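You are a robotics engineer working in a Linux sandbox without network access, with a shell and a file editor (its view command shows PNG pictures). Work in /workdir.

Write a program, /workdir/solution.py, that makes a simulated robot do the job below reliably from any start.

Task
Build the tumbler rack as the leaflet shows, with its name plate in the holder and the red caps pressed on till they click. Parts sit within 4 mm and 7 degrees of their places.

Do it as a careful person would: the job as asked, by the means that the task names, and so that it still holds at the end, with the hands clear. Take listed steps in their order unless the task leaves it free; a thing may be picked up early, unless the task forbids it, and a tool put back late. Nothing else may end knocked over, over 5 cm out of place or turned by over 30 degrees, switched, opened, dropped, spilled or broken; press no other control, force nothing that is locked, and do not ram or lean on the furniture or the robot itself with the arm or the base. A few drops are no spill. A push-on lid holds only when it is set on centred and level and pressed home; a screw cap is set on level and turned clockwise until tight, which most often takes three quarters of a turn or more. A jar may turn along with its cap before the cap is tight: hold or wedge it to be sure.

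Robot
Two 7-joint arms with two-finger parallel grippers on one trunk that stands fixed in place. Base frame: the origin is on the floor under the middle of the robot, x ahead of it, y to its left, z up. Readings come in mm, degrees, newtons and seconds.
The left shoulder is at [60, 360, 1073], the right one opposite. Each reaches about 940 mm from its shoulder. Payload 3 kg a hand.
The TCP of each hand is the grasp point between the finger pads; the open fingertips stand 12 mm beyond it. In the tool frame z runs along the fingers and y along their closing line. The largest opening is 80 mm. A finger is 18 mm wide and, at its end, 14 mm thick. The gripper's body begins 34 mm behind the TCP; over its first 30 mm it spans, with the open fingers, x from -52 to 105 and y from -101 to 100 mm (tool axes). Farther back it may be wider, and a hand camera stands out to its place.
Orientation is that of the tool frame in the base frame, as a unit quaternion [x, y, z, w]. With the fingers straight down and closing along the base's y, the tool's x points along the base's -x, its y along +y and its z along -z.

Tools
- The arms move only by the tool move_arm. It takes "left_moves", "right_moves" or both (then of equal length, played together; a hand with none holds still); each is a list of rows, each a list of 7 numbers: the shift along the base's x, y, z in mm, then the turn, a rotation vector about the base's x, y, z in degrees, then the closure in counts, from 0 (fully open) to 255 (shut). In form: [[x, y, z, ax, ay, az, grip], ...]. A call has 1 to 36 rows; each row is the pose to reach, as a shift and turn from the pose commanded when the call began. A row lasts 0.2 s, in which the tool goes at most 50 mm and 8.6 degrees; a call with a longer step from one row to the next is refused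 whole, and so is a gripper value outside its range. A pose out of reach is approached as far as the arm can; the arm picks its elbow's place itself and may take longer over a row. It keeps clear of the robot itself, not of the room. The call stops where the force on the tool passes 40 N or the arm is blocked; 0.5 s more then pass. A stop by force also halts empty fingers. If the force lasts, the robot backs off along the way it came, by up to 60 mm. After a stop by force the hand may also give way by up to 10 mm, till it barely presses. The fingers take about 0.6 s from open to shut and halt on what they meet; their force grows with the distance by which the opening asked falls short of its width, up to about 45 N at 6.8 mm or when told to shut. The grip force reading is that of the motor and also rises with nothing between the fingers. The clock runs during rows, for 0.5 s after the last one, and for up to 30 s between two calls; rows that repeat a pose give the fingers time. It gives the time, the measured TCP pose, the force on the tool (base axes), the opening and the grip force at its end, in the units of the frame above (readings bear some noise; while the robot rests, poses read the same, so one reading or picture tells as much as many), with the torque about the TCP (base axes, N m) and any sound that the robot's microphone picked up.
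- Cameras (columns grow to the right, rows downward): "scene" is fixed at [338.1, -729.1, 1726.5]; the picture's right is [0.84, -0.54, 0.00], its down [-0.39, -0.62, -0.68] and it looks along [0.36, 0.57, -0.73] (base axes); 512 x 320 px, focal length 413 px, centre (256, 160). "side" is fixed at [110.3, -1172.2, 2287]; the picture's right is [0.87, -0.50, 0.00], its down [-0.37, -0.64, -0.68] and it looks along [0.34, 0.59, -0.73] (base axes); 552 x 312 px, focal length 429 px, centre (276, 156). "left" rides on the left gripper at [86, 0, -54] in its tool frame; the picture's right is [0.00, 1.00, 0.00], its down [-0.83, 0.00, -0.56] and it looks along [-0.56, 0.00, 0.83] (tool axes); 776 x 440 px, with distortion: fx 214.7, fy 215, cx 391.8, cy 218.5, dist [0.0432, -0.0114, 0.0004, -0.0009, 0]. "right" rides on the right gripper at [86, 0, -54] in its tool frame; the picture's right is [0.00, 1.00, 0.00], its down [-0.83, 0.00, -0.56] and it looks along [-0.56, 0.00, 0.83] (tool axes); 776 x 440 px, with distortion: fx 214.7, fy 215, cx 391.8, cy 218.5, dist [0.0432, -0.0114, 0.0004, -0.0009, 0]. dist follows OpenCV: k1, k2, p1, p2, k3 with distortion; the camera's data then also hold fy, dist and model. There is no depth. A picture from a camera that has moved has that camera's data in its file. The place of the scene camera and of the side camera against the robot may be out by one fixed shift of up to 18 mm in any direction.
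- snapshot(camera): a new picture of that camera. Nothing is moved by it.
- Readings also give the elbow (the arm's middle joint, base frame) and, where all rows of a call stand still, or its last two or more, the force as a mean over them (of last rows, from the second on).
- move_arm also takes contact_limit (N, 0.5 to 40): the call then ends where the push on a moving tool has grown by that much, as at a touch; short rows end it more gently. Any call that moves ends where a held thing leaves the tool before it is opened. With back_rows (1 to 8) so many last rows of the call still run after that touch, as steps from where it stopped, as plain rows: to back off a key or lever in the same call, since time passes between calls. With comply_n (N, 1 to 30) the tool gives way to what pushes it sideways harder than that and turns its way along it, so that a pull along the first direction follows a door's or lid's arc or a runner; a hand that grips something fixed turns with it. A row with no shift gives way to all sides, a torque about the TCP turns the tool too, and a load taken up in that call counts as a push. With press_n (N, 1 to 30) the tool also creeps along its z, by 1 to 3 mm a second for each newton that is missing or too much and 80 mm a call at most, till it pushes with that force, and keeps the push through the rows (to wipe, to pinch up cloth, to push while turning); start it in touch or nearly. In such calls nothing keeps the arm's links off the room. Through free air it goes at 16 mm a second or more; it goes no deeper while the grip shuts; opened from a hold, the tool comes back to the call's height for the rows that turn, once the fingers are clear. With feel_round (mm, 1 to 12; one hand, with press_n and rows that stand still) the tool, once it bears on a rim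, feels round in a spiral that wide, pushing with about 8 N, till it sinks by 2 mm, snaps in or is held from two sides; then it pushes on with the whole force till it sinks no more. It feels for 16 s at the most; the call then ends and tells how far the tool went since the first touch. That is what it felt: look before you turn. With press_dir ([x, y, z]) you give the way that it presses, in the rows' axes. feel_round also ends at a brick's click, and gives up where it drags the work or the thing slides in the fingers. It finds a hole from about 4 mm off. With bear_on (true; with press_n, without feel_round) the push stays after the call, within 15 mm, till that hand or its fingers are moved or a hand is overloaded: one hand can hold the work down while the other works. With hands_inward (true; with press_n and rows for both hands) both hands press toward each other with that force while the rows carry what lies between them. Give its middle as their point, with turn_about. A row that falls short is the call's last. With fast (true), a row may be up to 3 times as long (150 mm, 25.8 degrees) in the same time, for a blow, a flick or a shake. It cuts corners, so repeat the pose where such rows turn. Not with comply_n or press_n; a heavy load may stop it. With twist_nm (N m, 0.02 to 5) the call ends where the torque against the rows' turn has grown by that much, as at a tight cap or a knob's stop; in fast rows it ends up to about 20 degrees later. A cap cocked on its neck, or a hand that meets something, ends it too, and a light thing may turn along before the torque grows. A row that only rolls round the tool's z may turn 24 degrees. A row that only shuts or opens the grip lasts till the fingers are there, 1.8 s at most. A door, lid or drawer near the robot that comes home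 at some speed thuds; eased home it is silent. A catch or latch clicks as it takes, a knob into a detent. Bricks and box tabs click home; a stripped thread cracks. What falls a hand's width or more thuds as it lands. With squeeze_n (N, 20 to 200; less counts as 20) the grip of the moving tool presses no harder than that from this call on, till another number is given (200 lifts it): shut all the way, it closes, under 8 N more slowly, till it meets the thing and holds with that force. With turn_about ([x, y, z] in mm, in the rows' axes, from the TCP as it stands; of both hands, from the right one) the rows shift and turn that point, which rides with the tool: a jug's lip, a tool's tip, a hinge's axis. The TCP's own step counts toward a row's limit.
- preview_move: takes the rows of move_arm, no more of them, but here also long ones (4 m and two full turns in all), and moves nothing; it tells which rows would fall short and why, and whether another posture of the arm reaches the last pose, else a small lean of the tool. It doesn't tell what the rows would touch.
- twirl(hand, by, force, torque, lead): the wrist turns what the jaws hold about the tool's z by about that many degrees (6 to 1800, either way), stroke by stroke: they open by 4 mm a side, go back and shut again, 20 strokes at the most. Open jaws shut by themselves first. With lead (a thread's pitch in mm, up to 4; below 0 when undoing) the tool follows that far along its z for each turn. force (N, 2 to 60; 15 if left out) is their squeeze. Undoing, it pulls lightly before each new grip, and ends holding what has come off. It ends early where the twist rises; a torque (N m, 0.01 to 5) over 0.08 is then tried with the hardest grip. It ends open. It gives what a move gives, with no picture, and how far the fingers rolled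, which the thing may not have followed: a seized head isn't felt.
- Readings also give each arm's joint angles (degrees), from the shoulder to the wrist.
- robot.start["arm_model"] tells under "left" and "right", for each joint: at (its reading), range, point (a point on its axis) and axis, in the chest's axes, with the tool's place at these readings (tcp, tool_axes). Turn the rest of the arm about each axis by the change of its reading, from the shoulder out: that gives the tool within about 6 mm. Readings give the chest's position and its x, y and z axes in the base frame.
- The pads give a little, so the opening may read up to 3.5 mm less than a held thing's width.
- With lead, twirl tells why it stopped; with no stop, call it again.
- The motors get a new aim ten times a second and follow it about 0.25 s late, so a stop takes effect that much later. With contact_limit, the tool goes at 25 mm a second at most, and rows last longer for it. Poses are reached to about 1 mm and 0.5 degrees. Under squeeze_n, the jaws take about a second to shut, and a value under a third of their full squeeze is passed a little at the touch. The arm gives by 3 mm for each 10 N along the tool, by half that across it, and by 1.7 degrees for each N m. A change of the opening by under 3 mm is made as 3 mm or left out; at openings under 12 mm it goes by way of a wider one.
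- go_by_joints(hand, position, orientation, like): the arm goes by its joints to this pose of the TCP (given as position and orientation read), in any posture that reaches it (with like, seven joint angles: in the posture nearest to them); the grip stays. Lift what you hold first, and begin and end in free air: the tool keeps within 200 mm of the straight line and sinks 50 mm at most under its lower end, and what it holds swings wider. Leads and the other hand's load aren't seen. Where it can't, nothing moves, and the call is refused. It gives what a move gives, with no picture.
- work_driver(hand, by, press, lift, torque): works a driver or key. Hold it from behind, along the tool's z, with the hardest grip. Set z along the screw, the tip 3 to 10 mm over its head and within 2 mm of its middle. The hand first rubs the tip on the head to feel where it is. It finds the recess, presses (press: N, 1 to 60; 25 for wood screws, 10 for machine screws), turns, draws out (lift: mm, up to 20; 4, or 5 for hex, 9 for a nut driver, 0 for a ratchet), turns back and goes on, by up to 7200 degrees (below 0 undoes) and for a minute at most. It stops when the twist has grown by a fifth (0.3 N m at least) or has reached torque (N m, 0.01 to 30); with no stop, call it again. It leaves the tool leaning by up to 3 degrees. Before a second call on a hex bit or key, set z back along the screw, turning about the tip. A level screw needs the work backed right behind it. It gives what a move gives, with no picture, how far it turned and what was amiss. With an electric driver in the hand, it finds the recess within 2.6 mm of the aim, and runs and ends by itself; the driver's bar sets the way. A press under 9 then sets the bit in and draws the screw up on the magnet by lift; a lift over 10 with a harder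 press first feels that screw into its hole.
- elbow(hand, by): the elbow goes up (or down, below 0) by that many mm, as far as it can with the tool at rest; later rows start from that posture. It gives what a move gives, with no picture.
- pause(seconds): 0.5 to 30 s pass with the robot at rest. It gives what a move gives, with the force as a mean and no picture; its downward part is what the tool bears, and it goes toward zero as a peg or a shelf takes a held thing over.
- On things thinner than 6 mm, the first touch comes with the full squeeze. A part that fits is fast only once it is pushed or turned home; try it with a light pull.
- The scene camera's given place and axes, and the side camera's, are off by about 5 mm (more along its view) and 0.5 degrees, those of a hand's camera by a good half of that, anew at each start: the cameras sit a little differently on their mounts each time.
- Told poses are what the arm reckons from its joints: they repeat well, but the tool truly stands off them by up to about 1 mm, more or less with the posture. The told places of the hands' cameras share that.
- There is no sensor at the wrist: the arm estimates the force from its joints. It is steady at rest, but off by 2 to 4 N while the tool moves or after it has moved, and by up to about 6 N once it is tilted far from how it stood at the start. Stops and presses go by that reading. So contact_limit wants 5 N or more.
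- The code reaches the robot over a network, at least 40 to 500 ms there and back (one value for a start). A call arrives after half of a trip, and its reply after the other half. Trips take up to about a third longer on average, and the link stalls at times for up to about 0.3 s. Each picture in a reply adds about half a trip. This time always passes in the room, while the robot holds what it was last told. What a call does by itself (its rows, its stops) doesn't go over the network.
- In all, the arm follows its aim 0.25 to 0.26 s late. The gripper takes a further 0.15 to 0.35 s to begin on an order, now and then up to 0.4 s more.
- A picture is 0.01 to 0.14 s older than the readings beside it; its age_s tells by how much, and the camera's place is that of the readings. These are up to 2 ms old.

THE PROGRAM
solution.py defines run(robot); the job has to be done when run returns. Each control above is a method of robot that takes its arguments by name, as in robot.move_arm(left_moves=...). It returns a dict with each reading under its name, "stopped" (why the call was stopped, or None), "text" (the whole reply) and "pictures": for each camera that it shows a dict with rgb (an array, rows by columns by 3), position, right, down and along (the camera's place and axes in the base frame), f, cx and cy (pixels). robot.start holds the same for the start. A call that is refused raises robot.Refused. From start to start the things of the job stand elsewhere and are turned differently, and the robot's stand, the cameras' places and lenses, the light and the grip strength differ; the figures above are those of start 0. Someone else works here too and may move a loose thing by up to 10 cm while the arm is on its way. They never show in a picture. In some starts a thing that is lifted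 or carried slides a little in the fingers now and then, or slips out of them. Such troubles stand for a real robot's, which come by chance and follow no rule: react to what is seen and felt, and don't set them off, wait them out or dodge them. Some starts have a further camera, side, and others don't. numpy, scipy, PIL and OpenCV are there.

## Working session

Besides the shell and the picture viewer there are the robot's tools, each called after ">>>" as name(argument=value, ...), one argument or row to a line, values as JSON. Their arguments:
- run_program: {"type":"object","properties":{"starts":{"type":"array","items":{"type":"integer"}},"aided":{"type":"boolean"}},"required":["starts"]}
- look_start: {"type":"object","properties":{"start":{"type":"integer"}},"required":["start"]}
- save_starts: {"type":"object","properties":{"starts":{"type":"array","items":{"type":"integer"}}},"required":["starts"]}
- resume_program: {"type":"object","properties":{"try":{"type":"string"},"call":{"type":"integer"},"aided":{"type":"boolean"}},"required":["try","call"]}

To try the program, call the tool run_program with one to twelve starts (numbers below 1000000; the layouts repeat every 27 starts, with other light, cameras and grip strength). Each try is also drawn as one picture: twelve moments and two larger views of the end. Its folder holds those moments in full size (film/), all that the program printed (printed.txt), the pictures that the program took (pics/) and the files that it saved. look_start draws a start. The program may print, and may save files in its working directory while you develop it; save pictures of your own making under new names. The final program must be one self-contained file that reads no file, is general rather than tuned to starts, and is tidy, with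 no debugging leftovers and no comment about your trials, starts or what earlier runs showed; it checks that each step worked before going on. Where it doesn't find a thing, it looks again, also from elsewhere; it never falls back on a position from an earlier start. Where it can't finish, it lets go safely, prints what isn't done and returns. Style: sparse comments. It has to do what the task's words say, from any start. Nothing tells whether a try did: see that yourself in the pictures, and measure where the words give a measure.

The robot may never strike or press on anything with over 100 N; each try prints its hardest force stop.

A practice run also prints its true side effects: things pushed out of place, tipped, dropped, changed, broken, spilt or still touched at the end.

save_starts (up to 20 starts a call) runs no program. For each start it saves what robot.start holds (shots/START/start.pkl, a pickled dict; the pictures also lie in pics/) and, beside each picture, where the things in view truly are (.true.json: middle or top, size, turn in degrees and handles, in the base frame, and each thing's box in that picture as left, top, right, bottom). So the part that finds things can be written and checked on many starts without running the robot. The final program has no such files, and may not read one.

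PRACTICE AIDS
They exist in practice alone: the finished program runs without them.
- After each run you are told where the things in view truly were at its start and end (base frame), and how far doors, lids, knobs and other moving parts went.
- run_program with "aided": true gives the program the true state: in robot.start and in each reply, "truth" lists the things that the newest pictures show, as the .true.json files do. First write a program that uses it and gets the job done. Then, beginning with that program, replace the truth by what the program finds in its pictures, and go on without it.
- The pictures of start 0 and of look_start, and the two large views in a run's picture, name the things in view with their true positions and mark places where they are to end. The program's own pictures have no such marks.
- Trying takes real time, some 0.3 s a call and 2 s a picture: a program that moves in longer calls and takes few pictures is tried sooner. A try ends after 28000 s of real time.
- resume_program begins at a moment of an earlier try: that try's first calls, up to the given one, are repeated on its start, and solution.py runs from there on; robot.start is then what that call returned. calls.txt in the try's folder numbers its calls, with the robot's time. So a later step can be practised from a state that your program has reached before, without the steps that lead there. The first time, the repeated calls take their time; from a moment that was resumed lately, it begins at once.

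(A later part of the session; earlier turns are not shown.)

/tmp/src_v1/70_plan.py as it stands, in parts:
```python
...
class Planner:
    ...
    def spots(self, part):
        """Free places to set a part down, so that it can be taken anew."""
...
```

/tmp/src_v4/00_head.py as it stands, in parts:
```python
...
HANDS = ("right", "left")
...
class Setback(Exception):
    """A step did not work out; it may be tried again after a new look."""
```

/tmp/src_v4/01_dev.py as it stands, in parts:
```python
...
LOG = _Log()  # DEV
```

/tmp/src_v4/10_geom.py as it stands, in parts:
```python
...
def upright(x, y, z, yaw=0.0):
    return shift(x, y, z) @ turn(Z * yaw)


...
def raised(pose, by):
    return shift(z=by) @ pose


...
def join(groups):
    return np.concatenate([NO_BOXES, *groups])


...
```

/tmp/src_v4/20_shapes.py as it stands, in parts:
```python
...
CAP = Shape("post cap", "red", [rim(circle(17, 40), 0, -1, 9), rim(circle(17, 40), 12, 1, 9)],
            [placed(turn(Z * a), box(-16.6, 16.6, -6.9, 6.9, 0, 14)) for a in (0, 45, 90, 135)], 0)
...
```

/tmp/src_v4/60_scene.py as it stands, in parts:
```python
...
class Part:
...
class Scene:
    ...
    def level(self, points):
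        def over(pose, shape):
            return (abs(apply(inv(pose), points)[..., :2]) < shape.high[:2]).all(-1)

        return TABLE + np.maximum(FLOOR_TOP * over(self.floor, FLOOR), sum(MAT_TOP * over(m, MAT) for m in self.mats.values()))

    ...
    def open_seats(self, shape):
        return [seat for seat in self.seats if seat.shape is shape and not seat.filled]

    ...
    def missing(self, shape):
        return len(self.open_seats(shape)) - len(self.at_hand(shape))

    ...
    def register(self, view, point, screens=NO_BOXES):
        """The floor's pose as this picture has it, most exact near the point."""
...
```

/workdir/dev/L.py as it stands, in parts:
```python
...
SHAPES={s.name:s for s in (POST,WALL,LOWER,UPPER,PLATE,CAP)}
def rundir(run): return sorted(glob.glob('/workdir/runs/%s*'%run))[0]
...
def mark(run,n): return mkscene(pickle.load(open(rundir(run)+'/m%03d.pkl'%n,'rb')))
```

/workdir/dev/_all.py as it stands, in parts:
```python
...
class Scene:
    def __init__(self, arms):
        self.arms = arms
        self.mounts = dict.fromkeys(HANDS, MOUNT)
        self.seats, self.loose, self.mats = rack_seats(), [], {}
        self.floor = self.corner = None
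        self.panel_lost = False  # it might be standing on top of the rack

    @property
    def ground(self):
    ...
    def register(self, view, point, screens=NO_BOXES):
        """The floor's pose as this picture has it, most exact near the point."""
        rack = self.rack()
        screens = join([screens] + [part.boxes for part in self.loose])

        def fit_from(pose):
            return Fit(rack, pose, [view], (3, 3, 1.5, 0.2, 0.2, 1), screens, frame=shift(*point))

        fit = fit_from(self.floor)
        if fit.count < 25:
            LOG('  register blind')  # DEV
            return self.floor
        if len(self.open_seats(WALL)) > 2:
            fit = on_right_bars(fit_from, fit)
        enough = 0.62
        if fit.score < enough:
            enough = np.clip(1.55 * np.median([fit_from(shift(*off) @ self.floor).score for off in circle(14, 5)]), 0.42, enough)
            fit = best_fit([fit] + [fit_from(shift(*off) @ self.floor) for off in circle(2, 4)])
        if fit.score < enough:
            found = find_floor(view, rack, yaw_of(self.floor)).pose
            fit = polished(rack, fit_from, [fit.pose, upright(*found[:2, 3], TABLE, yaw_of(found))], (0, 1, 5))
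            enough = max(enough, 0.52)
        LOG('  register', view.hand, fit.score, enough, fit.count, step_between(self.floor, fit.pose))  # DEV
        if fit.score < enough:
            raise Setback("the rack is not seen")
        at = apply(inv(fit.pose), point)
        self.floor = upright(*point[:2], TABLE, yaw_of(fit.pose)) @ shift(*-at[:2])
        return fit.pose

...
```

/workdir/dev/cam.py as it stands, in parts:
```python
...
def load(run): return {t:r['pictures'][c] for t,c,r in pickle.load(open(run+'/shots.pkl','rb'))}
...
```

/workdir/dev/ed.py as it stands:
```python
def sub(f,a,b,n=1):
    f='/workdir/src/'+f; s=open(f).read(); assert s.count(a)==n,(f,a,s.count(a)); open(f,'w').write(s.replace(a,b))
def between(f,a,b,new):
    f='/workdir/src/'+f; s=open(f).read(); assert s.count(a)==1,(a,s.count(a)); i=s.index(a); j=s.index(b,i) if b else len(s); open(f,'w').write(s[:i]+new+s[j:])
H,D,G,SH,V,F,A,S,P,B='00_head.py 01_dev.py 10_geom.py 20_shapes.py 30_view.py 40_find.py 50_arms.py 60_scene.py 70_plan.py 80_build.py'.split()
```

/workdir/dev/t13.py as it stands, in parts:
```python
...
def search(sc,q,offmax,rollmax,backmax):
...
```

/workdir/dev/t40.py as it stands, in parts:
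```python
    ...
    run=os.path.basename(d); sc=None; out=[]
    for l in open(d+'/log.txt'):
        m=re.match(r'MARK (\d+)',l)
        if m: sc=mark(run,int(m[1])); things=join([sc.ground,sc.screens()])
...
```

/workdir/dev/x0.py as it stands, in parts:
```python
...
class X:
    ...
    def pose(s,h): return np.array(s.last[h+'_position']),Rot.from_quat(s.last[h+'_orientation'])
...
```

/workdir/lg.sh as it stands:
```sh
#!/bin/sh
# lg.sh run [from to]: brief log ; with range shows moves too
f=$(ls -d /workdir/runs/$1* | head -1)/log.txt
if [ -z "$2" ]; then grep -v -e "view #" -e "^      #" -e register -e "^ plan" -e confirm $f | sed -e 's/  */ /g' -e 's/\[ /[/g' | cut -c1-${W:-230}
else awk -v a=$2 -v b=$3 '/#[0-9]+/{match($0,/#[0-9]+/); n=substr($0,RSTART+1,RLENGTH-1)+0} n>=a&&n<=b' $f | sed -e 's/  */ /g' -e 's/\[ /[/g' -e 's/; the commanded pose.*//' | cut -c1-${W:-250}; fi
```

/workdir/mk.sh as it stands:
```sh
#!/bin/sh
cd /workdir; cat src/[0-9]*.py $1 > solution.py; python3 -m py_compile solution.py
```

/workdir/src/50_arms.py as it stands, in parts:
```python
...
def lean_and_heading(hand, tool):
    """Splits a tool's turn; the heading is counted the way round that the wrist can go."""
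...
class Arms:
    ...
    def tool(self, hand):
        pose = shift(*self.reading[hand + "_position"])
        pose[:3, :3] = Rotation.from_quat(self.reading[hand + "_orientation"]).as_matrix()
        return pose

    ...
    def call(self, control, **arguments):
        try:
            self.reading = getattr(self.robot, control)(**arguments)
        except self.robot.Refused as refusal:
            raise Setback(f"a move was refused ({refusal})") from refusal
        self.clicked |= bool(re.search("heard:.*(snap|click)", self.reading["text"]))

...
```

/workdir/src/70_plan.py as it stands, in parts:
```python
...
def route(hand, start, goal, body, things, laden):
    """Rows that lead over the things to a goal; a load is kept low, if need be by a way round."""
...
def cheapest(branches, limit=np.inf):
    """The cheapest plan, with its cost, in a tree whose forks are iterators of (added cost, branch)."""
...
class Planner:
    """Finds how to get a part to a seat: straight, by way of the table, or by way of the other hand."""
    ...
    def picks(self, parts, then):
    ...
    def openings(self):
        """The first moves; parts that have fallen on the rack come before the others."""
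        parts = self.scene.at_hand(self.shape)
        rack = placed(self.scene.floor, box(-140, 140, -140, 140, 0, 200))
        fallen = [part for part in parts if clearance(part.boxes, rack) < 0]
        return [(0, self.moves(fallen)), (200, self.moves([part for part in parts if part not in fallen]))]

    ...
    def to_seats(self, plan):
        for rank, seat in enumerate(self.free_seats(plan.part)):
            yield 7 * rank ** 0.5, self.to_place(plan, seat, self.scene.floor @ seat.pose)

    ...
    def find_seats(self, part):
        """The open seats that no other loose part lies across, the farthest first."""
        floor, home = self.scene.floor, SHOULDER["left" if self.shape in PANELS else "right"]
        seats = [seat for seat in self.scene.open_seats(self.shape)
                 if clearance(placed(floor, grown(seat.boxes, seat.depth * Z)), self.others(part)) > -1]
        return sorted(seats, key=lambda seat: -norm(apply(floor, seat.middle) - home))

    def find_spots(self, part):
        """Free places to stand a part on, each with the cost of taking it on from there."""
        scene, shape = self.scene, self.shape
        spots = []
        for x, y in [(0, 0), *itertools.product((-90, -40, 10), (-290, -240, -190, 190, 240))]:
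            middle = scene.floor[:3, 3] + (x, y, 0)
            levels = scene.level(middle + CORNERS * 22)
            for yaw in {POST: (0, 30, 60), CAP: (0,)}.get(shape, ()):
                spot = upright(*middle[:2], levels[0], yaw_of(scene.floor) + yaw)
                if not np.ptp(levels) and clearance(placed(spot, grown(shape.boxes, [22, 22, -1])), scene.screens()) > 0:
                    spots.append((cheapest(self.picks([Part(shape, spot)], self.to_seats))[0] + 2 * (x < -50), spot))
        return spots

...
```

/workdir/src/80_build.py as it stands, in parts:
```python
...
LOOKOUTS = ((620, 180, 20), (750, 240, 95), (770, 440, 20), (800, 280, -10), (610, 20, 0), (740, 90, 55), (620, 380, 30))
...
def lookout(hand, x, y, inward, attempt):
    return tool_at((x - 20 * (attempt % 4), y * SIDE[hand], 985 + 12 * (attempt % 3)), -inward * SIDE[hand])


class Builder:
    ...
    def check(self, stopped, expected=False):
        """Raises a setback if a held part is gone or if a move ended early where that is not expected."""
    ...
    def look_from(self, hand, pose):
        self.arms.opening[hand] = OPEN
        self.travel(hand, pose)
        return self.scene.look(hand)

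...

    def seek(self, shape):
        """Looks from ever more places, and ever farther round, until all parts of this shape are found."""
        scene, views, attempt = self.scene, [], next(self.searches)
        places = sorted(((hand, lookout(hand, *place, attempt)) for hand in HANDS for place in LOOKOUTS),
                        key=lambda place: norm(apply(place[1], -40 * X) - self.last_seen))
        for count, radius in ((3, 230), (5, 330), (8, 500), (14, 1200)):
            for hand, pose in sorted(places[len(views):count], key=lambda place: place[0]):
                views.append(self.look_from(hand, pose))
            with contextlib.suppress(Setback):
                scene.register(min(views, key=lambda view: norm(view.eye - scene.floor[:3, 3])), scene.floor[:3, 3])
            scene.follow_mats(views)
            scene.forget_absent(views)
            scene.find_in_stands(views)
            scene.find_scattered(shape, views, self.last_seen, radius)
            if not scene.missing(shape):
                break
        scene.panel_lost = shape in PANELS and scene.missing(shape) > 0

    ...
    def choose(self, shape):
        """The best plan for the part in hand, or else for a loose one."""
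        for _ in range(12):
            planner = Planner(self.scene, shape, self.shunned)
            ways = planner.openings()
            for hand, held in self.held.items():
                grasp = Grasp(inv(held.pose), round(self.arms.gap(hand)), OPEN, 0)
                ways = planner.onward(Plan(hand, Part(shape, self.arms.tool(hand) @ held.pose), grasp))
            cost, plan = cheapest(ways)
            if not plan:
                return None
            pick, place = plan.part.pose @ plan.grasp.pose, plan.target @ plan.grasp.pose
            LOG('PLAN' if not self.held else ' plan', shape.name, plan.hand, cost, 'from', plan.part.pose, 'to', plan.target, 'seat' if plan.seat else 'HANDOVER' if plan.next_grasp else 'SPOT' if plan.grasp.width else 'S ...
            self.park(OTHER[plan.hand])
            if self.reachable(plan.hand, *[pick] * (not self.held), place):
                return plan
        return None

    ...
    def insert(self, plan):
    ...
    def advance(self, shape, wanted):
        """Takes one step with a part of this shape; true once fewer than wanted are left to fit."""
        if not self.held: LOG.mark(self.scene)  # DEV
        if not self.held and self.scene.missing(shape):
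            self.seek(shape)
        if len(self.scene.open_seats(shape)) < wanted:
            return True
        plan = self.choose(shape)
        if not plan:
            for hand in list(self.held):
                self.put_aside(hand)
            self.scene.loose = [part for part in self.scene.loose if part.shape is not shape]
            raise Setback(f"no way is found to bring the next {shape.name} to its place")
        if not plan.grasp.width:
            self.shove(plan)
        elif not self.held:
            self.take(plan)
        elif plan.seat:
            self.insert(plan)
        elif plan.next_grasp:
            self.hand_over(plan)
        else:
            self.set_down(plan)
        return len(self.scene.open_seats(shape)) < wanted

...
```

```bash
cd /workdir/dev && cat > t41.py <<'E'
from L import *
name=sys.argv[1]
for run in sys.argv[2:]:
    n=None; seen=set()
    for l in open(rundir(run)+'/log.txt'):
        m=re.match(r'MARK (\d+)',l)
        if m: n=int(m[1])
        if l.startswith('PLAN '+name):
            sc=mark(run,n); sh=SHAPES[name]
            if sc.missing(sh): continue
            t=time.time(); cost,p=cheapest(Planner(sc,sh,{h:[] for h in HANDS}).openings())
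            old=re.sub(r'\s+',' ',l); m=re.match(r'PLAN .*? (left|right) (\S+) from (\[.*?\]).* to (\[.*?\]).* (\w+) grasp.*\) (\[.*?\]) (\[.*?\])',old)
            if p and abs(cost-float(m[2]))<0.3: continue
            print(run,n,'old',*m.groups())
            print('      new',*((p.hand,round(cost,1),p.part.pose[:2,3].round(),p.target[:2,3].round(),'seat' if p.seat else 'HANDOVER' if p.next_grasp else 'SPOT' if p.grasp.width else 'SHOVE',lean_and_heading(p.hand,p.part.pose@p.grasp.pose).round(),lean_and_heading(p.hand,p.target@p.grasp.pose).round()) if p else (None,)),'%.0fs'%(time.time()-t),flush=True)
E
(OMP_NUM_THREADS=1 python t41.py "post cap" 027_start55 027_start60 027_start64 027_start66 023_start52 > /tmp/a.txt 2>&1 &) ; sleep 3; OMP_NUM_THREADS=1 python t41.py "post cap" 027_start73 027_start74 027_start77 027_start86 023_start53; sleep 20; cat /tmp/a.txt
```

```text
027_start73 455 old left 208.37 [ 718.6 -195. 748. ] [821.9 167.5 844. ] seat [ 2. -40. 0. -178.] [ 2. -40. 0. -178.]
      new left 218.8 [ 719. -195.] [822. 168.] seat [   1.  -35.    0. -178.] [  10.  -33.    0. -163.] 52s
027_start74 447 old right 223.92 [ 905.9 -283.8 747.9] [ 660.8 -144.3 748. ] SPOT [ 1. -28. 0. 1.] [ 25. -13. 0. 61.]
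      new right 245.0 [ 906. -284.] [ 661. -144.] SPOT [  1. -28.   0.   1.] [ 25. -13.   0.  61.] 21s
027_start74 463 old right 214.56 [ 660.8 -144.3 748. ] [816.2 166.2 844. ] seat [ 51. -12. 0. -104.] [ 27. -44. 0. 211.]
      new right 235.7 [ 661. -144.] [816. 166.] seat [  51.  -12.    0. -104.] [ 27. -44.   0. 211.] 29s
023_start53 281 old right 7.80 [ 774.8 -377. 748.2] [821.6 123.9 844. ] seat [-32. -31. 0. 134.] [ 12. -43. 0. 196.]
      new right 207.9 [ 775. -377.] [822. 124.] seat [-32. -31.   0. 134.] [ 23. -39.   0. 211.] 14s
023_start53 299 old right 2.64 [ 774.8 -252.9 748.3] [ 824.3 -111.6 844. ] seat [ 5. -9. 0. 32.] [ 5. -9. 0. 31.]
      new right 202.6 [ 775. -253.] [ 824. -112.] seat [ 5. -9.  0. 32.] [ 5. -9.  0. 31.] 0s
023_start53 317 old right 1.69 [ 770.6 -436.6 740.3] [586.1 121.8 844. ] seat [-0. -0. 0. 93.] [ 0. 0. -0. 91.]
      new right 201.7 [ 771. -437.] [586. 122.] seat [-0. -0.  0. 93.] [ 0.  0. -0. 91.] 0s
023_start53 334 old right 2.64 [ 800. -167.9 748.2] [ 588.4 -115.7 844. ] seat [ 10. 3. -0. 105.] [ 10. 3. -0. 106.]
      new right 202.6 [ 800. -168.] [ 588. -116.] seat [ 10.   3.  -0. 105.] [ 10.   3.  -0. 106.] 0s
027_start60 285 old right 207.19 [ 796. -225.4 748.5] [815.2 125.8 844. ] seat [ 1. -45. 0. 181.] [ 14. -43. 0. 198.]
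      new right 207.6 [ 815. -454.] [815. 126.] seat [-10. -39.   0. 166.] [ 12. -38.   0. 198.] 5s
027_start66 447 old right 214.72 [ 662.9 -145.3 748. ] [814. 169.1 844. ] seat [ 46. -23. 0. -117.] [ 28. -44. 0. 213.]
      new right 230.4 [ 663. -145.] [814. 169.] seat [  46.  -23.    0. -117.] [ 28. -44.   0. 213.] 30s
023_start52 291 old right 7.65 [ 775.1 -242.3 748.5] [834. 104.7 844. ] seat [ 1. -45. 0. 182.] [ 20. -40. 0. 206.]
      new right 207.7 [ 792. -407.] [834. 105.] seat [-12. -43.   0. 165.] [ 20. -40.   0. 206.] 4s
023_start52 309 old right 2.57 [ 792.2 -407.1 748.6] [ 819.5 -130.9 844. ] seat [ 7. -7. 0. 45.] [ 7. -7. 0. 41.]
      new right 202.6 [ 792. -407.] [ 819. -131.] seat [ 7. -7.  0. 45.] [ 7. -7.  0. 41.] 0s
023_start52 345 old right 5.38 [ 828.5 -474.9 745.8] [599.4 120.2 844. ] seat [-21. -10. 0. -76.] [ 25. -29. 0. 41.]
      new right 205.4 [ 829. -475.] [599. 120.] seat [-21. -10.   0. -76.] [ 25. -29.   0.  41.] 0s
023_start52 362 old right 0.00 [ 914.5 -486.9 740.4] [ 879.5 -486.9 740.4] SHOVE [-15. -27. 0. 90.] [-15. -27. 0. 90.]
      new right 200.0 [ 914. -487.] [ 879. -487.] SHOVE [-15. -27.   0.  90.] [-15. -27.   0.  90.] 3s
```

```bash
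cd /workdir; for s in 73 66 86; do echo == $s; W=300 ./lg.sh 027_start$s | grep -e "PLAN post cap" -e "found post cap" -e SETBACK | sed -e 's/post cap //' -e 's/yaw [-0-9.]* //g' | cut -c1-190; done
```

```text
== 73
 found [815.3 -319.9 748. ] tilt 0.1 0.91 154 0.98 0
 found [788.5 -209.4 748. ] tilt 0.1 0.93 151 0.98 0
 found [816.4 -261. 748.1] tilt 0.0 0.90 150 0.98 0
 found [929.2 -365.6 747.8] tilt 0.1 0.86 90 0.93 0
PLAN right 210.45 from [788.5 -209.4 748. ] tilt 0.1 to [829.8 -68.5 844. ] tilt 0.0 seat grasp [0. 0. 16.2] (34, 52) [19. -5. 0. 76.] [15. -14. 0. 47.] 79.06 41.38
PLAN right 209.17 from [815.3 -319.9 748. ] tilt 0.1 to [584.3 158.3 844. ] tilt 0.0 seat grasp [0. 0. 13.8] (34, 52) [0. -0. 0. 41.] [0. -0. 0. 47.] 43.12 70.06
PLAN right 208.88 from [816.4 -261. 748.1] tilt 0.0 to [592.9 -77.9 844. ] tilt 0.0 seat grasp [0. 0. 13.8] (34, 52) [0. -0. 0. 33.] [0. -0. 0. 32.] 36.53 204.23
PLAN right 200.00 from [929.2 -365.6 747.8] tilt 0.1 to [894.2 -365.6 747.8] tilt 0.1 SHOVE grasp [4.4 -1.5 32.8] (0, 0) [-19. -33. 0. 105.] [-19. -33. 0. 105.] 8.75 42.70
 found [896.1 -363.2 747.9] tilt 0.0 0.81 75 0.91 0
PLAN right 305.82 from [896.1 -363.2 747.9] tilt 0.0 to [882. -377.4 747.9] tilt 0.0 SHOVE grasp [3.1 -5.9 32.2] (0, 0) [-16. -27. 0. 90.] [-16. -27. 0. 90.] 32.10 46.26
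 found [882.9 -373.2 747.4] tilt 25.6 0.88 72 0.87 0
PLAN right 305.82 from [882.9 -373.2 747.4] tilt 25.6 to [862.9 -373.2 747.4] tilt 25.6 SHOVE grasp [6. 11.3 30.3] (0, 0) [-12. -21. 0. 105.] [-12. -21. 0. 105.] 30.07 49.67
 found [878.1 -371.9 746.7] tilt 24.3 0.89 108 0.89 0
PLAN right 305.82 from [878.1 -371.9 746.7] tilt 24.3 to [864. -386. 746.7] tilt 24.3 SHOVE grasp [8. 3.9 32.2] (0, 0) [-15. -27. 0. 90.] [-15. -27. 0. 90.] 50.17 64.09
 found [874. -375.2 746.9] tilt 18.8 0.89 110 0.89 0
PLAN right 305.50 from [874. -375.2 746.9] tilt 18.8 to [854.7 -370. 746.9] tilt 18.8 SHOVE grasp [5.2 8.8 31.4] (0, 0) [-15. -27. 0. 105.] [-15. -27. 0. 105.] 52.10 70.77
 found [858.1 -369.7 746.3] tilt 19.7 0.90 89 0.93 0
PLAN right 304.42 from [858.1 -369.7 746.3] tilt 19.7 to [840.8 -359.7 746.3] tilt 19.7 SHOVE grasp [11.4 4.6 29.7] (0, 0) [-8. -13. 0. 105.] [-8. -13. 0. 105.] 32.92 49.83
 found [841. -361.4 748.1] tilt 19.1 0.84 99 0.92 0
PLAN right 218.31 from [841. -361.4 748.1] tilt 19.1 to [718.6 -195. 748. ] tilt 0.0 SPOT grasp [0. 0. 16.6] (34, 52) [-8. -6. 0. -79.] [1. -28. 0. 2.] 37.37 187.10
PLAN left 208.37 from [718.6 -195. 748. ] tilt 0.0 to [821.9 167.5 844. ] tilt 0.0 seat grasp [-0.9 3.4 16.8] (34, 52) [2. -40. 0. -178.] [2. -40. 0. -178.] 10.21 123.92
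== 66
 found [762.1 -251.7 748.3] tilt 0.1 0.85 151 0.98 0
 found [922.2 -266.3 748. ] tilt 0.1 0.86 108 0.94 0
 found [873.1 -173.4 748.2] tilt 0.0 0.85 86 0.92 0
 found [924.3 -375.4 745.3] tilt 16.7 0.82 105 0.86 0
PLAN right 210.08 from [762.1 -251.7 748.3] tilt 0.1 to [826.9 -67.9 844. ] tilt 0.0 seat grasp [0. 0. 15.2] (34, 52) [6. -8. 0. 37.] [5. -8. 0. 33.] 115.79 20.05
PLAN right 212.84 from [922.2 -266.3 748. ] tilt 0.1 to [578.1 154.8 844. ] tilt 0.0 seat grasp [0. 0. 16.6] (34, 52) [2. -28. 0. 4.] [15. -23. 0. 33.] 7.18 157.85
PLAN right 200.00 from [873.1 -173.4 748.2] tilt 0.0 to [853.1 -173.4 748.2] tilt 0.0 SHOVE grasp [6. -0. 30.1] (0, 0) [0. -24. 0. 90.] [0. -24. 0. 90.] 27.70 46.69
 found [855. -173.2 748.4] tilt 0.0 0.88 100 0.96 0
PLAN right 215.62 from [855. -173.2 748.4] tilt 0.0 to [591.8 -81.1 844. ] tilt 0.0 seat grasp [0. 0. 16.6] (34, 52) [28. -5. 0. 79.] [27. -6. 0. 78.] 10.99 257.92
PLAN right 200.00 from [924.3 -375.4 745.3] tilt 16.7 to [907. -365.4 745.3] tilt 16.7 SHOVE grasp [-2.3 2.2 32.7] (0, 0) [-15. -27. 0. 90.] [-15. -27. 0. 90.] 11.37 28.04
 found [922.1 -370.2 746.1] tilt 14.9 0.87 91 0.86 0
PLAN right 200.00 from [922.1 -370.2 746.1] tilt 14.9 to [902.1 -370.2 746.1] tilt 14.9 SHOVE grasp [5.3 6.8 32. ] (0, 0) [-19. -33. 0. 105.] [-19. -33. 0. 105.] 15.80 35.19
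 found [922.2 -376.5 740.1] tilt 0.0 0.83 72 0.83 0
PLAN right 200.00 from [922.2 -376.5 740.1] tilt 0.0 to [862.2 -376.5 740.1] tilt 0.0 SHOVE grasp [-2.3 0.5 32.8] (0, 0) [-19. -33. 0. 105.] [-19. -33. 0. 105.] 20.85 78.75
 found [908.8 -375.8 739.9] tilt 0.1 0.86 109 0.85 0
PLAN right 200.00 from [908.8 -375.8 739.9] tilt 0.1 to [875. -384.9 739.9] tilt 0.1 SHOVE grasp [-0.4 -1.4 32.2] (0, 0) [-16. -27. 0. 105.] [-16. -27. 0. 105.] 23.16 56.19
 found [874.9 -385.2 740. ] tilt 0.0 0.91 80 0.88 0
PLAN right 305.43 from [874.9 -385.2 740. ] tilt 0.0 to [854.9 -385.2 740. ] tilt 0.0 SHOVE grasp [6.6 -1.4 32.2] (0, 0) [-15. -27. 0. 105.] [-15. -27. 0. 105.] 49.54 68.95
 found [854.4 -383.6 740.2] tilt 0.0 0.90 74 0.87 0
PLAN right 224.71 from [854.4 -383.6 740.2] tilt 0.0 to [662.9 -145.3 748. ] tilt 0.0 SPOT grasp [0. 0. 16.6] (34, 52) [-25. -13. 0. -62.] [25. -13. 0. 63.] 38.02 207.56
PLAN right 214.72 from [662.9 -145.3 748. ] tilt 0.0 to [814. 169.1 844. ] tilt 0.0 seat grasp [-4.6 4.6 17.9] (34, 44) [46. -23. 0. -117.] [28. -44. 0. 213.] 226.21 5.33
== 86
 found [774.1 -370. 748.4] tilt 0.1 0.86 141 0.98 0
 found [824. -281.9 748.4] tilt 0.0 0.86 150 0.98 0
 found [761.8 -488.2 740.1] tilt 0.0 0.81 101 0.96 0
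 found [940. -378.8 743.5] tilt 13.7 0.87 115 0.93 0
PLAN right 207.11 from [824. -281.9 748.4] tilt 0.0 to [815.8 118.1 844. ] tilt 0.0 seat grasp [0. 0. 16.6] (34, 52) [-0. -45. 0. 180.] [12. -43. 0. 195.] 116.80 18.77
PLAN right 202.52 from [774.1 -370. 748.4] tilt 0.1 to [817.2 -117.9 844. ] tilt 0.0 seat grasp [0. 0. 15.2] (34, 52) [4. -9. 0. 27.] [5. -9. 0. 30.] 112.16 45.71
PLAN right 201.79 from [761.8 -488.2 740.1] tilt 0.0 to [580.7 117.5 844. ] tilt 0.0 seat grasp [0. 0. 13.8] (34, 52) [-0. 0. 0. 90.] [0. 0. -0. 90.] 83.84 100.71
SETBACK no way is found to bring the next to its place 
 found [938.4 -378.3 745.5] tilt 12.3 0.82 344 0.85 0
PLAN right 212.89 from [938.4 -378.3 745.5] tilt 12.3 to [580.1 -118.1 844. ] tilt 0.0 seat grasp [-6.5 0. 16.6] (34, 52) [-6. -32. 0. 174.] [-22. -39. 0. 150.] 5.04 295.46
```

```bash
cd /workdir/dev && cat > t42.py <<'E'
from L import *
for run,n in (('027_start74',447),('027_start86',287),('027_start73',455)):
    ms=sorted(int(os.path.basename(f)[1:-4]) for f in glob.glob(rundir(run)+'/m*.pkl')); n=min(ms,key=lambda m:abs(m-n))
    sc=mark(run,n); sc.loose=[]; P=Planner(sc,CAP,{h:[] for h in HANDS}); print(run,n,sc.floor[:2,3],sc.mats['right'][:2,3],len(sc.open_seats(CAP)))
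    far=P.find_seats(None)[0]
    for s in sc.open_seats(CAP): s.filled=s is not far
    for x,y in itertools.product((-110,-45),(-240,-205,-190,190)):
        part=Part(CAP,upright(*(sc.floor[:2,3]+(x,y)),sc.level(sc.floor[:3,3]+(x,y,0)),0)); o=''
        for h in HANDS:
            t=time.time()
            c,p=cheapest(P.picks([part],lambda pl:P.to_seats(pl) if pl.hand==h else []))
            o+=' | %s %.1f %s %.0fs'%(h,c,p and (lean_and_heading(h,part.pose@p.grasp.pose).round(),lean_and_heading(h,p.target@p.grasp.pose).round()),time.time()-t)
        print(x,y,o.replace('array',''),flush=True)
E
OMP_NUM_THREADS=1 timeout 550 python t42.py
```

```text
027_start74 447 [700.84  45.67] [ 774.39 -235.38] 1
-110 -240  | right 35.8 (([  45.,  -26.,    0., -120.]), ([ 27., -44.,   0., 211.])) 2s | left 2.6 (([ -5.,  -9.,   0., -30.]), ([ -5.,  -9.,   0., -29.])) 0s
-110 -205  | right 35.9 (([  45.,  -26.,    0., -120.]), ([ 27., -44.,   0., 211.])) 2s | left 3.2 (([ 5., -9.,  0., 30.]), ([  3., -10.,   0.,  16.])) 0s
-110 -190  | right 36.0 (([  45.,  -26.,    0., -120.]), ([ 27., -44.,   0., 211.])) 2s | left 3.8 (([ 10., -17.,   0.,  30.]), ([  0., -20.,   0.,   1.])) 0s
-110 190  | right 35.7 (([-13., -50.,   0., 165.]), ([ 27., -44.,   0., 211.])) 2s | left 2.0 (([ -0.,  -0.,   0., -75.]), ([ -0.,  -0.,   0., -74.])) 0s
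-45 -240  | right 36.7 (([ 26.,  45.,  -0., -30.]), ([ 27., -44.,   0., 211.])) 2s | left 3.4 (([ -7.,  -7.,   0., -45.]), ([ -7.,  -7.,   0., -44.])) 0s
-45 -205  | right 35.7 (([  50.,  -13.,    0., -105.]), ([ 27., -44.,   0., 211.])) 2s | left 6.9 (([   0.,    0.,   -0., -240.]), ([ 0., -0.,  0., 31.])) 1s
-45 -190  | right 35.7 (([  50.,  -13.,    0., -105.]), ([ 27., -44.,   0., 211.])) 2s | left inf None 2s
-45 190  | right inf None 1s | left 2.1 (([ -0.,   0.,   0., -90.]), ([ -0.,  -0.,   0., -89.])) 0s
027_start86 291 [698.14  -0.25] [ 774.65 -335.31] 4
-110 -240  | right 5.6 (([ 10., -37.,   0.,  15.]), ([ 10., -37.,   0.,  15.])) 1s | left 3.1 (([ -7.,  -7.,   0., -45.]), ([ -7.,  -7.,   0., -45.])) 0s
-110 -205  | right 5.7 (([ 10., -37.,   0.,  15.]), ([ 10., -37.,   0.,  15.])) 1s | left 3.7 (([ 5., -9.,  0., 30.]), ([  0., -10.,   0.,   0.])) 0s
-110 -190  | right 5.8 (([ 10., -37.,   0.,  15.]), ([ 10., -37.,   0.,  15.])) 1s | left 4.1 (([ 10., -17.,   0.,  30.]), ([  0., -20.,   0.,   0.])) 0s
-110 190  | right 7.1 (([-10., -37.,   0., -15.]), ([ 10., -37.,   0.,  15.])) 1s | left 2.4 (([ -7.,  -7.,   0., -45.]), ([ -7.,  -7.,   0., -45.])) 0s
-45 -240  | right 5.7 (([ 10., -37.,   0.,  15.]), ([ 10., -37.,   0.,  15.])) 1s | left 4.3 (([-14., -14.,   0., -45.]), ([-14., -14.,   0., -45.])) 0s
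-45 -205  | right inf None 1s | left inf None 1s
-45 -190  | right 7.4 (([ 40.,  -0.,   0., -90.]), ([ 20., -35.,   0., 210.])) 1s | left inf None 1s
-45 190  | right inf None 1s | left 4.0 (([-17., -10.,   0., -60.]), ([-17., -10.,   0., -60.])) 0s
027_start73 455 [708.6   45.02] [ 751.48 -225.72] 1
-110 -240  | right inf None 2s | left 7.3 (([  0., -38.,   0.,  -0.]), ([ -8., -37.,   0., -13.])) 1s
-110 -205  | right inf None 2s | left 9.2 (([  -0.,  -52.,    0., -180.]), ([  15.,  -50.,    0., -163.])) 2s
-110 -190  | right inf None 2s | left 11.0 (([  -0.,  -52.,    0., -180.]), ([  15.,  -50.,    0., -163.])) 2s
-110 190  | right inf None 2s | left 2.2 (([ -0.,  -0.,   0., -75.]), ([ -0.,  -0.,   0., -73.])) 0s
-45 -240  | right inf None 2s | left inf None 2s
-45 -205  | right inf None 2s | left inf None 2s
-45 -190  | right inf None 2s | left inf None 2s
-45 190  | right inf None 1s | left 2.3 (([ -0.,  -0.,   0., -75.]), ([ -0.,  -0.,   0., -73.])) 0s
```

```bash
cd /workdir && cat > /tmp/e.py <<'E'
import sys; sys.path.insert(0,'/workdir/dev')
from ed import *
sub(P,'''itertools.product((-90, -40, 10), (-290, -240, -190, 190, 240))''','''itertools.product((-112, -75, -40, 10), (-290, -240, -195, 190, 240))''')
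sub(P,'''                    spots.append((cheapest(self.picks([Part(shape, spot)], self.to_seats))[0] + 2 * (x < -50), spot))''',
'''                    near_edge = (x < -50) * shape.size[2] / 15
                    spots.append((cheapest(self.picks([Part(shape, spot)], self.to_seats), 25)[0] + near_edge, spot))''')
E
python /tmp/e.py; cd dev; (OMP_NUM_THREADS=1 python t41.py "post cap" 027_start66 027_start74 027_start86 > /tmp/a.txt 2>&1 &) ; sleep 3; OMP_NUM_THREADS=1 python t41.py "post cap" 027_start73;  OMP_NUM_THREADS=1 timeout 300 python t41.py "corner post" 027_start73 027_start74 027_start66 027_start77;  cat /tmp/a.txt
```

```text
027_start73 455 old left 208.37 [ 718.6 -195. 748. ] [821.9 167.5 844. ] seat [ 2. -40. 0. -178.] [ 2. -40. 0. -178.]
      new right 212.0 [ 719. -195.] [ 634. -150.] SPOT [ 0. -0.  0. 62.] [ 0. -0.  0. 62.] 5s
027_start66 447 old right 214.72 [ 662.9 -145.3 748. ] [814. 169.1 844. ] seat [ 46. -23. 0. -117.] [ 28. -44. 0. 213.]
      new right 210.2 [ 663. -145.] [ 591. -195.] SPOT [ 0. -0.  0. 78.] [ 0. -0.  0. 33.] 2s
```

```bash
cd /workdir/dev && cat /tmp/a.txt; python - <<'E'
s=open('t41.py').read()
s=s.replace("            if sc.missing(sh): continue\n","""            if sc.missing(sh):
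                m=re.search(r'from \\[(.*?)\\] yaw (\\S+) tilt (\\S+)',l)
                if float(m[3])>3 or sc.missing(sh)>1: continue
                sc.loose.append(Part(sh,upright(*map(float,m[1].split()),float(m[2]))))
            elif os.environ.get('ONLY'): continue
""")
open('t41.py','w').write(s)
E
(ONLY=1 OMP_NUM_THREADS=1 python t41.py "post cap" 027_start66 027_start74 > /tmp/a.txt 2>&1 &) ; sleep 3; ONLY=1 OMP_NUM_THREADS=1 python t41.py "post cap" 027_start73; sleep 45; cat /tmp/a.txt; W=300 ../lg.sh 027_start73 | grep " mat right" | cut -c1-100
```

```text
027_start66 447 old right 214.72 [ 662.9 -145.3 748. ] [814. 169.1 844. ] seat [ 46. -23. 0. -117.] [ 28. -44. 0. 213.]
      new right 210.2 [ 663. -145.] [ 591. -195.] SPOT [ 0. -0.  0. 78.] [ 0. -0.  0. 33.] 2s
027_start73 373 old right 305.82 [ 896.1 -363.2 747.9] [ 882. -377.4 747.9] SHOVE [-16. -27. 0. 90.] [-16. -27. 0. 90.]
      new right 216.5 [ 896. -363.] [ 595. -245.] SPOT [-30. -18.   0. 122.] [-30. -19.   0. 122.] 7s
027_start66 414 old right 305.43 [ 874.9 -385.2 740. ] [ 854.9 -385.2 740. ] SHOVE [-15. -27. 0. 105.] [-15. -27. 0. 105.]
      new right 214.7 [ 875. -385.] [ 592. -195.] SPOT [-24. -14.   0. -60.] [  9. -27.   0.  18.] 7s
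027_start66 426 old right 224.71 [ 854.4 -383.6 740.2] [ 662.9 -145.3 748. ] SPOT [-25. -13. 0. -62.] [ 25. -13. 0. 63.]
      new right 213.4 [ 854. -384.] [ 591. -195.] SPOT [-25. -13.   0. -62.] [  9. -27.   0.  18.] 5s
027_start74 385 old right 305.89 [ 915.8 -319.4 747.9] [ 905.8 -302.1 747.9] SHOVE [ 0. -31. 0. 135.] [ 0. -31. 0. 135.]
      new right 214.5 [ 916. -319.] [ 589. -194.] SPOT [-13. -25.   0. -28.] [  8. -27.   0.  16.] 5s
027_start74 397 old right 305.42 [ 906.8 -302.9 747.8] [ 901.6 -283.6 747.8] SHOVE [ -0. -31. 0. 0.] [ -0. -31. 0. 0.]
      new right 212.6 [ 907. -303.] [ 589. -194.] SPOT [ -0. -28.   0.  -0.] [  8. -27.   0.  16.] 5s
027_start74 409 old right 305.34 [ 901.4 -284. 748.2] [ 906.6 -303.4 748.2] SHOVE [ -0. -31. 0. -0.] [ -0. -31. 0. 0.]
      new right 212.7 [ 901. -284.] [ 589. -193.] SPOT [  0. -28.   0.   0.] [  8. -27.   0.  16.] 5s
027_start74 421 old right 305.45 [ 906.5 -302.1 747.9] [ 906.5 -282.1 747.9] SHOVE [ 0. -31. 0. 30.] [ 0. -31. 0. 30.]
      new right 212.6 [ 906. -302.] [ 589. -194.] SPOT [ -0. -28.   0.  -0.] [  8. -27.   0.  16.] 4s
027_start74 433 old right 218.02 [ 905.8 -284. 748. ] [816.2 166.2 844. ] seat [ 1. -52. 0. 181.] [ 27. -44. 0. 211.]
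      new right 212.7 [ 906. -284.] [ 590. -194.] SPOT [  1. -28.   0.   1.] [  8. -27.   0.  16.] 4s
 mat right 0.90 528 0.90 [-0.2 -0. 0.1 0. 0. 0. ]
 mat right 0.85 560 0.89 [-1.8 -0.6 0.1 0. 0. -0.2]
 mat right 0.57 552 0.90 [-4.4 1.1 0.1 0. 0. -0.5]
 mat right 0.53 624 0.82 [-2.2 3.3 -0. 0. 0. -0.5]
 mat right 0.83 637 0.83 [0.2 -0.1 0. 0. -0. 0.1]
 mat right 0.19 547 0.88 [-9.9 5. 0. 0. -0. -0.5]
 mat right 0.19 565 0.84 [-19.5 4.9 0. -0. -0. 2.3]
```

```bash
cd /workdir && python - <<'E'
import glob,re,os
tot=0;lifts=0
for f in sorted(glob.glob('runs/*/log.txt')):
    run=f.split('/')[1]
    if run[:3] in('024','025'): continue
    L=open(f).read().split('\n'); tg=None; what=''; out=[]; n=0; prevgap=None
    for l in L:
        m=re.match(r'\s*(?:PLAN|plan) (\w+ \w+)',l)
        if m: what=m[1]
        if l.startswith('PLAN') and 'SHOVE' not in l: n+=1
        m=re.match(r'\s+#(\d+) t(\d+) ([lr]) (\d+) \[(.*?)\].*err \[(.*?)\].*gap (\S+)',l)
        if m:
            gap=float(m[7])
            if m[4]=='1' and prevgap and gap<prevgap-3: tg=int(m[2])
            prevgap=gap
            if 'left the tool' in l:
                p=[float(a)+float(b) for a,b in zip(m[5].split(),m[6].split())]
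                r=re.search(r'in row (\d+)',l)
                out.append('%s +%ss at (%.0f %.0f %.0f) row %s/%s'%(what,int(m[2])-tg if tg else '?',*p,r and r[1],m[4]))
    if n>4 or out: print(run,n,'picks:','; '.join(out))
E
```

```text
009_start15 196 picks: 
009_start17 101 picks: 
010_start15 18 picks: 
011_start15 13 picks: 
011_start17 14 picks: upper divider +4s at (756 164 952) row 9/21
013_start15 1 picks: upper divider +2s at (763 267 846) row 3/3
014_start15 13 picks: 
018_start0 5 picks: 
018_start19 5 picks: corner post +3s at (848 -388 933) row 4/22
019_start19 5 picks: 
022_start32 19 picks: rack wall +2s at (780 372 846) row 3/3
022_start48 20 picks: 
023_start39 4 picks: name plate +5s at (626 -110 826) row 8/15; name plate +4s at (665 -138 848) row 7/24; name plate +6s at (648 96 1026) row 4/18
023_start52 18 picks: post cap +3s at (806 -271 793) row 6/16
023_start53 17 picks: 
023_start59 12 picks: 
026_start0 10 picks: 
026_start13 13 picks: 
026_start3 7 picks: lower divider +0s at (663 -20 970) row 1/1
026_start7 10 picks: 
027_start55 17 picks: 
027_start60 17 picks: 
027_start64 18 picks: post cap +5s at (705 -228 791) row 13/32
027_start66 19 picks: 
027_start73 19 picks: 
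027_start74 20 picks: 
027_start77 17 picks: 
027_start86 17 picks: 
```

```bash
cd /workdir && cat > /tmp/e.py <<'E'
import sys; sys.path.insert(0,'/workdir/dev')
from ed import *
sub(S,'''        self.panel_lost = False  # it might be standing on top of the rack
''','''        self.panel_lost = False  # it might be standing on top of the rack
        self.rack_missed = 0  # in how many pictures in a row
''')
sub(S,'''        if fit.score < enough:
            raise Setback("the rack is not seen")''','''        self.rack_missed = self.rack_missed + 1 if fit.score < enough else 0
        if self.rack_missed:
            raise Setback("the rack is not seen")''')
sub(B,'''    def seek(self, shape):''','''    def seek_rack(self):
        scene, attempt = self.scene, next(self.searches)
        for place, hand in itertools.product(sorted(LOOKOUTS, key=lambda place: place[1])[:3], HANDS):
            if scene.rack_missed and hand not in self.held:
                view = self.look_from(hand, lookout(hand, *place, attempt))
                with contextlib.suppress(Setback):
                    scene.register(view, scene.floor[:3, 3])

    def seek(self, shape):''')
sub(B,'''        if not self.held and self.scene.missing(shape):''','''        if self.scene.rack_missed > 1:
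            self.seek_rack()
        if not self.held and self.scene.missing(shape):''')
E
python /tmp/e.py
cat > dev/drops.py <<'E'


_cfg = __import__('json').load(open('/workdir/cfg.json'))
_travel, _persist = Builder.travel, Builder.persist
_done, _rng = set(), []
def _dropping(self, hand, goal, felt=0):
    held = self.held.get(hand)
    if held and not _rng: _rng.append(np.random.default_rng(int(self.arms.reading['time_s'] * 100 + self.scene.floor[0, 3] * 1000) + _cfg.get('seed', 0)))
    key = held and (held.shape.name, len(self.scene.open_seats(held.shape)))
    if held and key not in _done and (felt or _rng[0].random() < 0.35):
        _done.add(key)
        if _rng[0].random() < _cfg['drop'].get(key[0], 0):
            rows = self.route(hand, raised(goal, felt))[0]
            k = int(_rng[0].uniform(1, min(_cfg.get('rows', 14), len(rows) * 0.8)))
            arms = self.arms
            shut = arms.rows(hand, rows[:k + 2]); arms.opening[hand] = arms.gap(hand) + 14
            both = shut[:k] + arms.rows(hand, rows[:k + 2])[k:]
            arms.call('move_arm', **{hand + '_moves': both[:36]}); arms.aim[hand] = arms.tool(hand)
            LOG('DROP', key, k, len(rows), arms.tool(hand) @ held.pose)
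            self.check('left the tool')
    _travel(self, hand, goal, felt)
Builder.travel = _dropping
STEPS = [s for s in STEPS if s.name not in _cfg.get('skip', [])]
PATIENCE = 2
def _short(self, action, rounds): _persist(self, action, min(rounds, 18))
Builder.persist = _short
E
echo '{"drop":{"name plate":0.6,"corner post":0.35,"rack wall":0.35,"lower divider":0.5,"upper divider":0.5,"post cap":0.5},"seed":1}' > cfg.json; ./mk.sh dev/drops.py; python -c "import solution"
```

```text
(no output)
```

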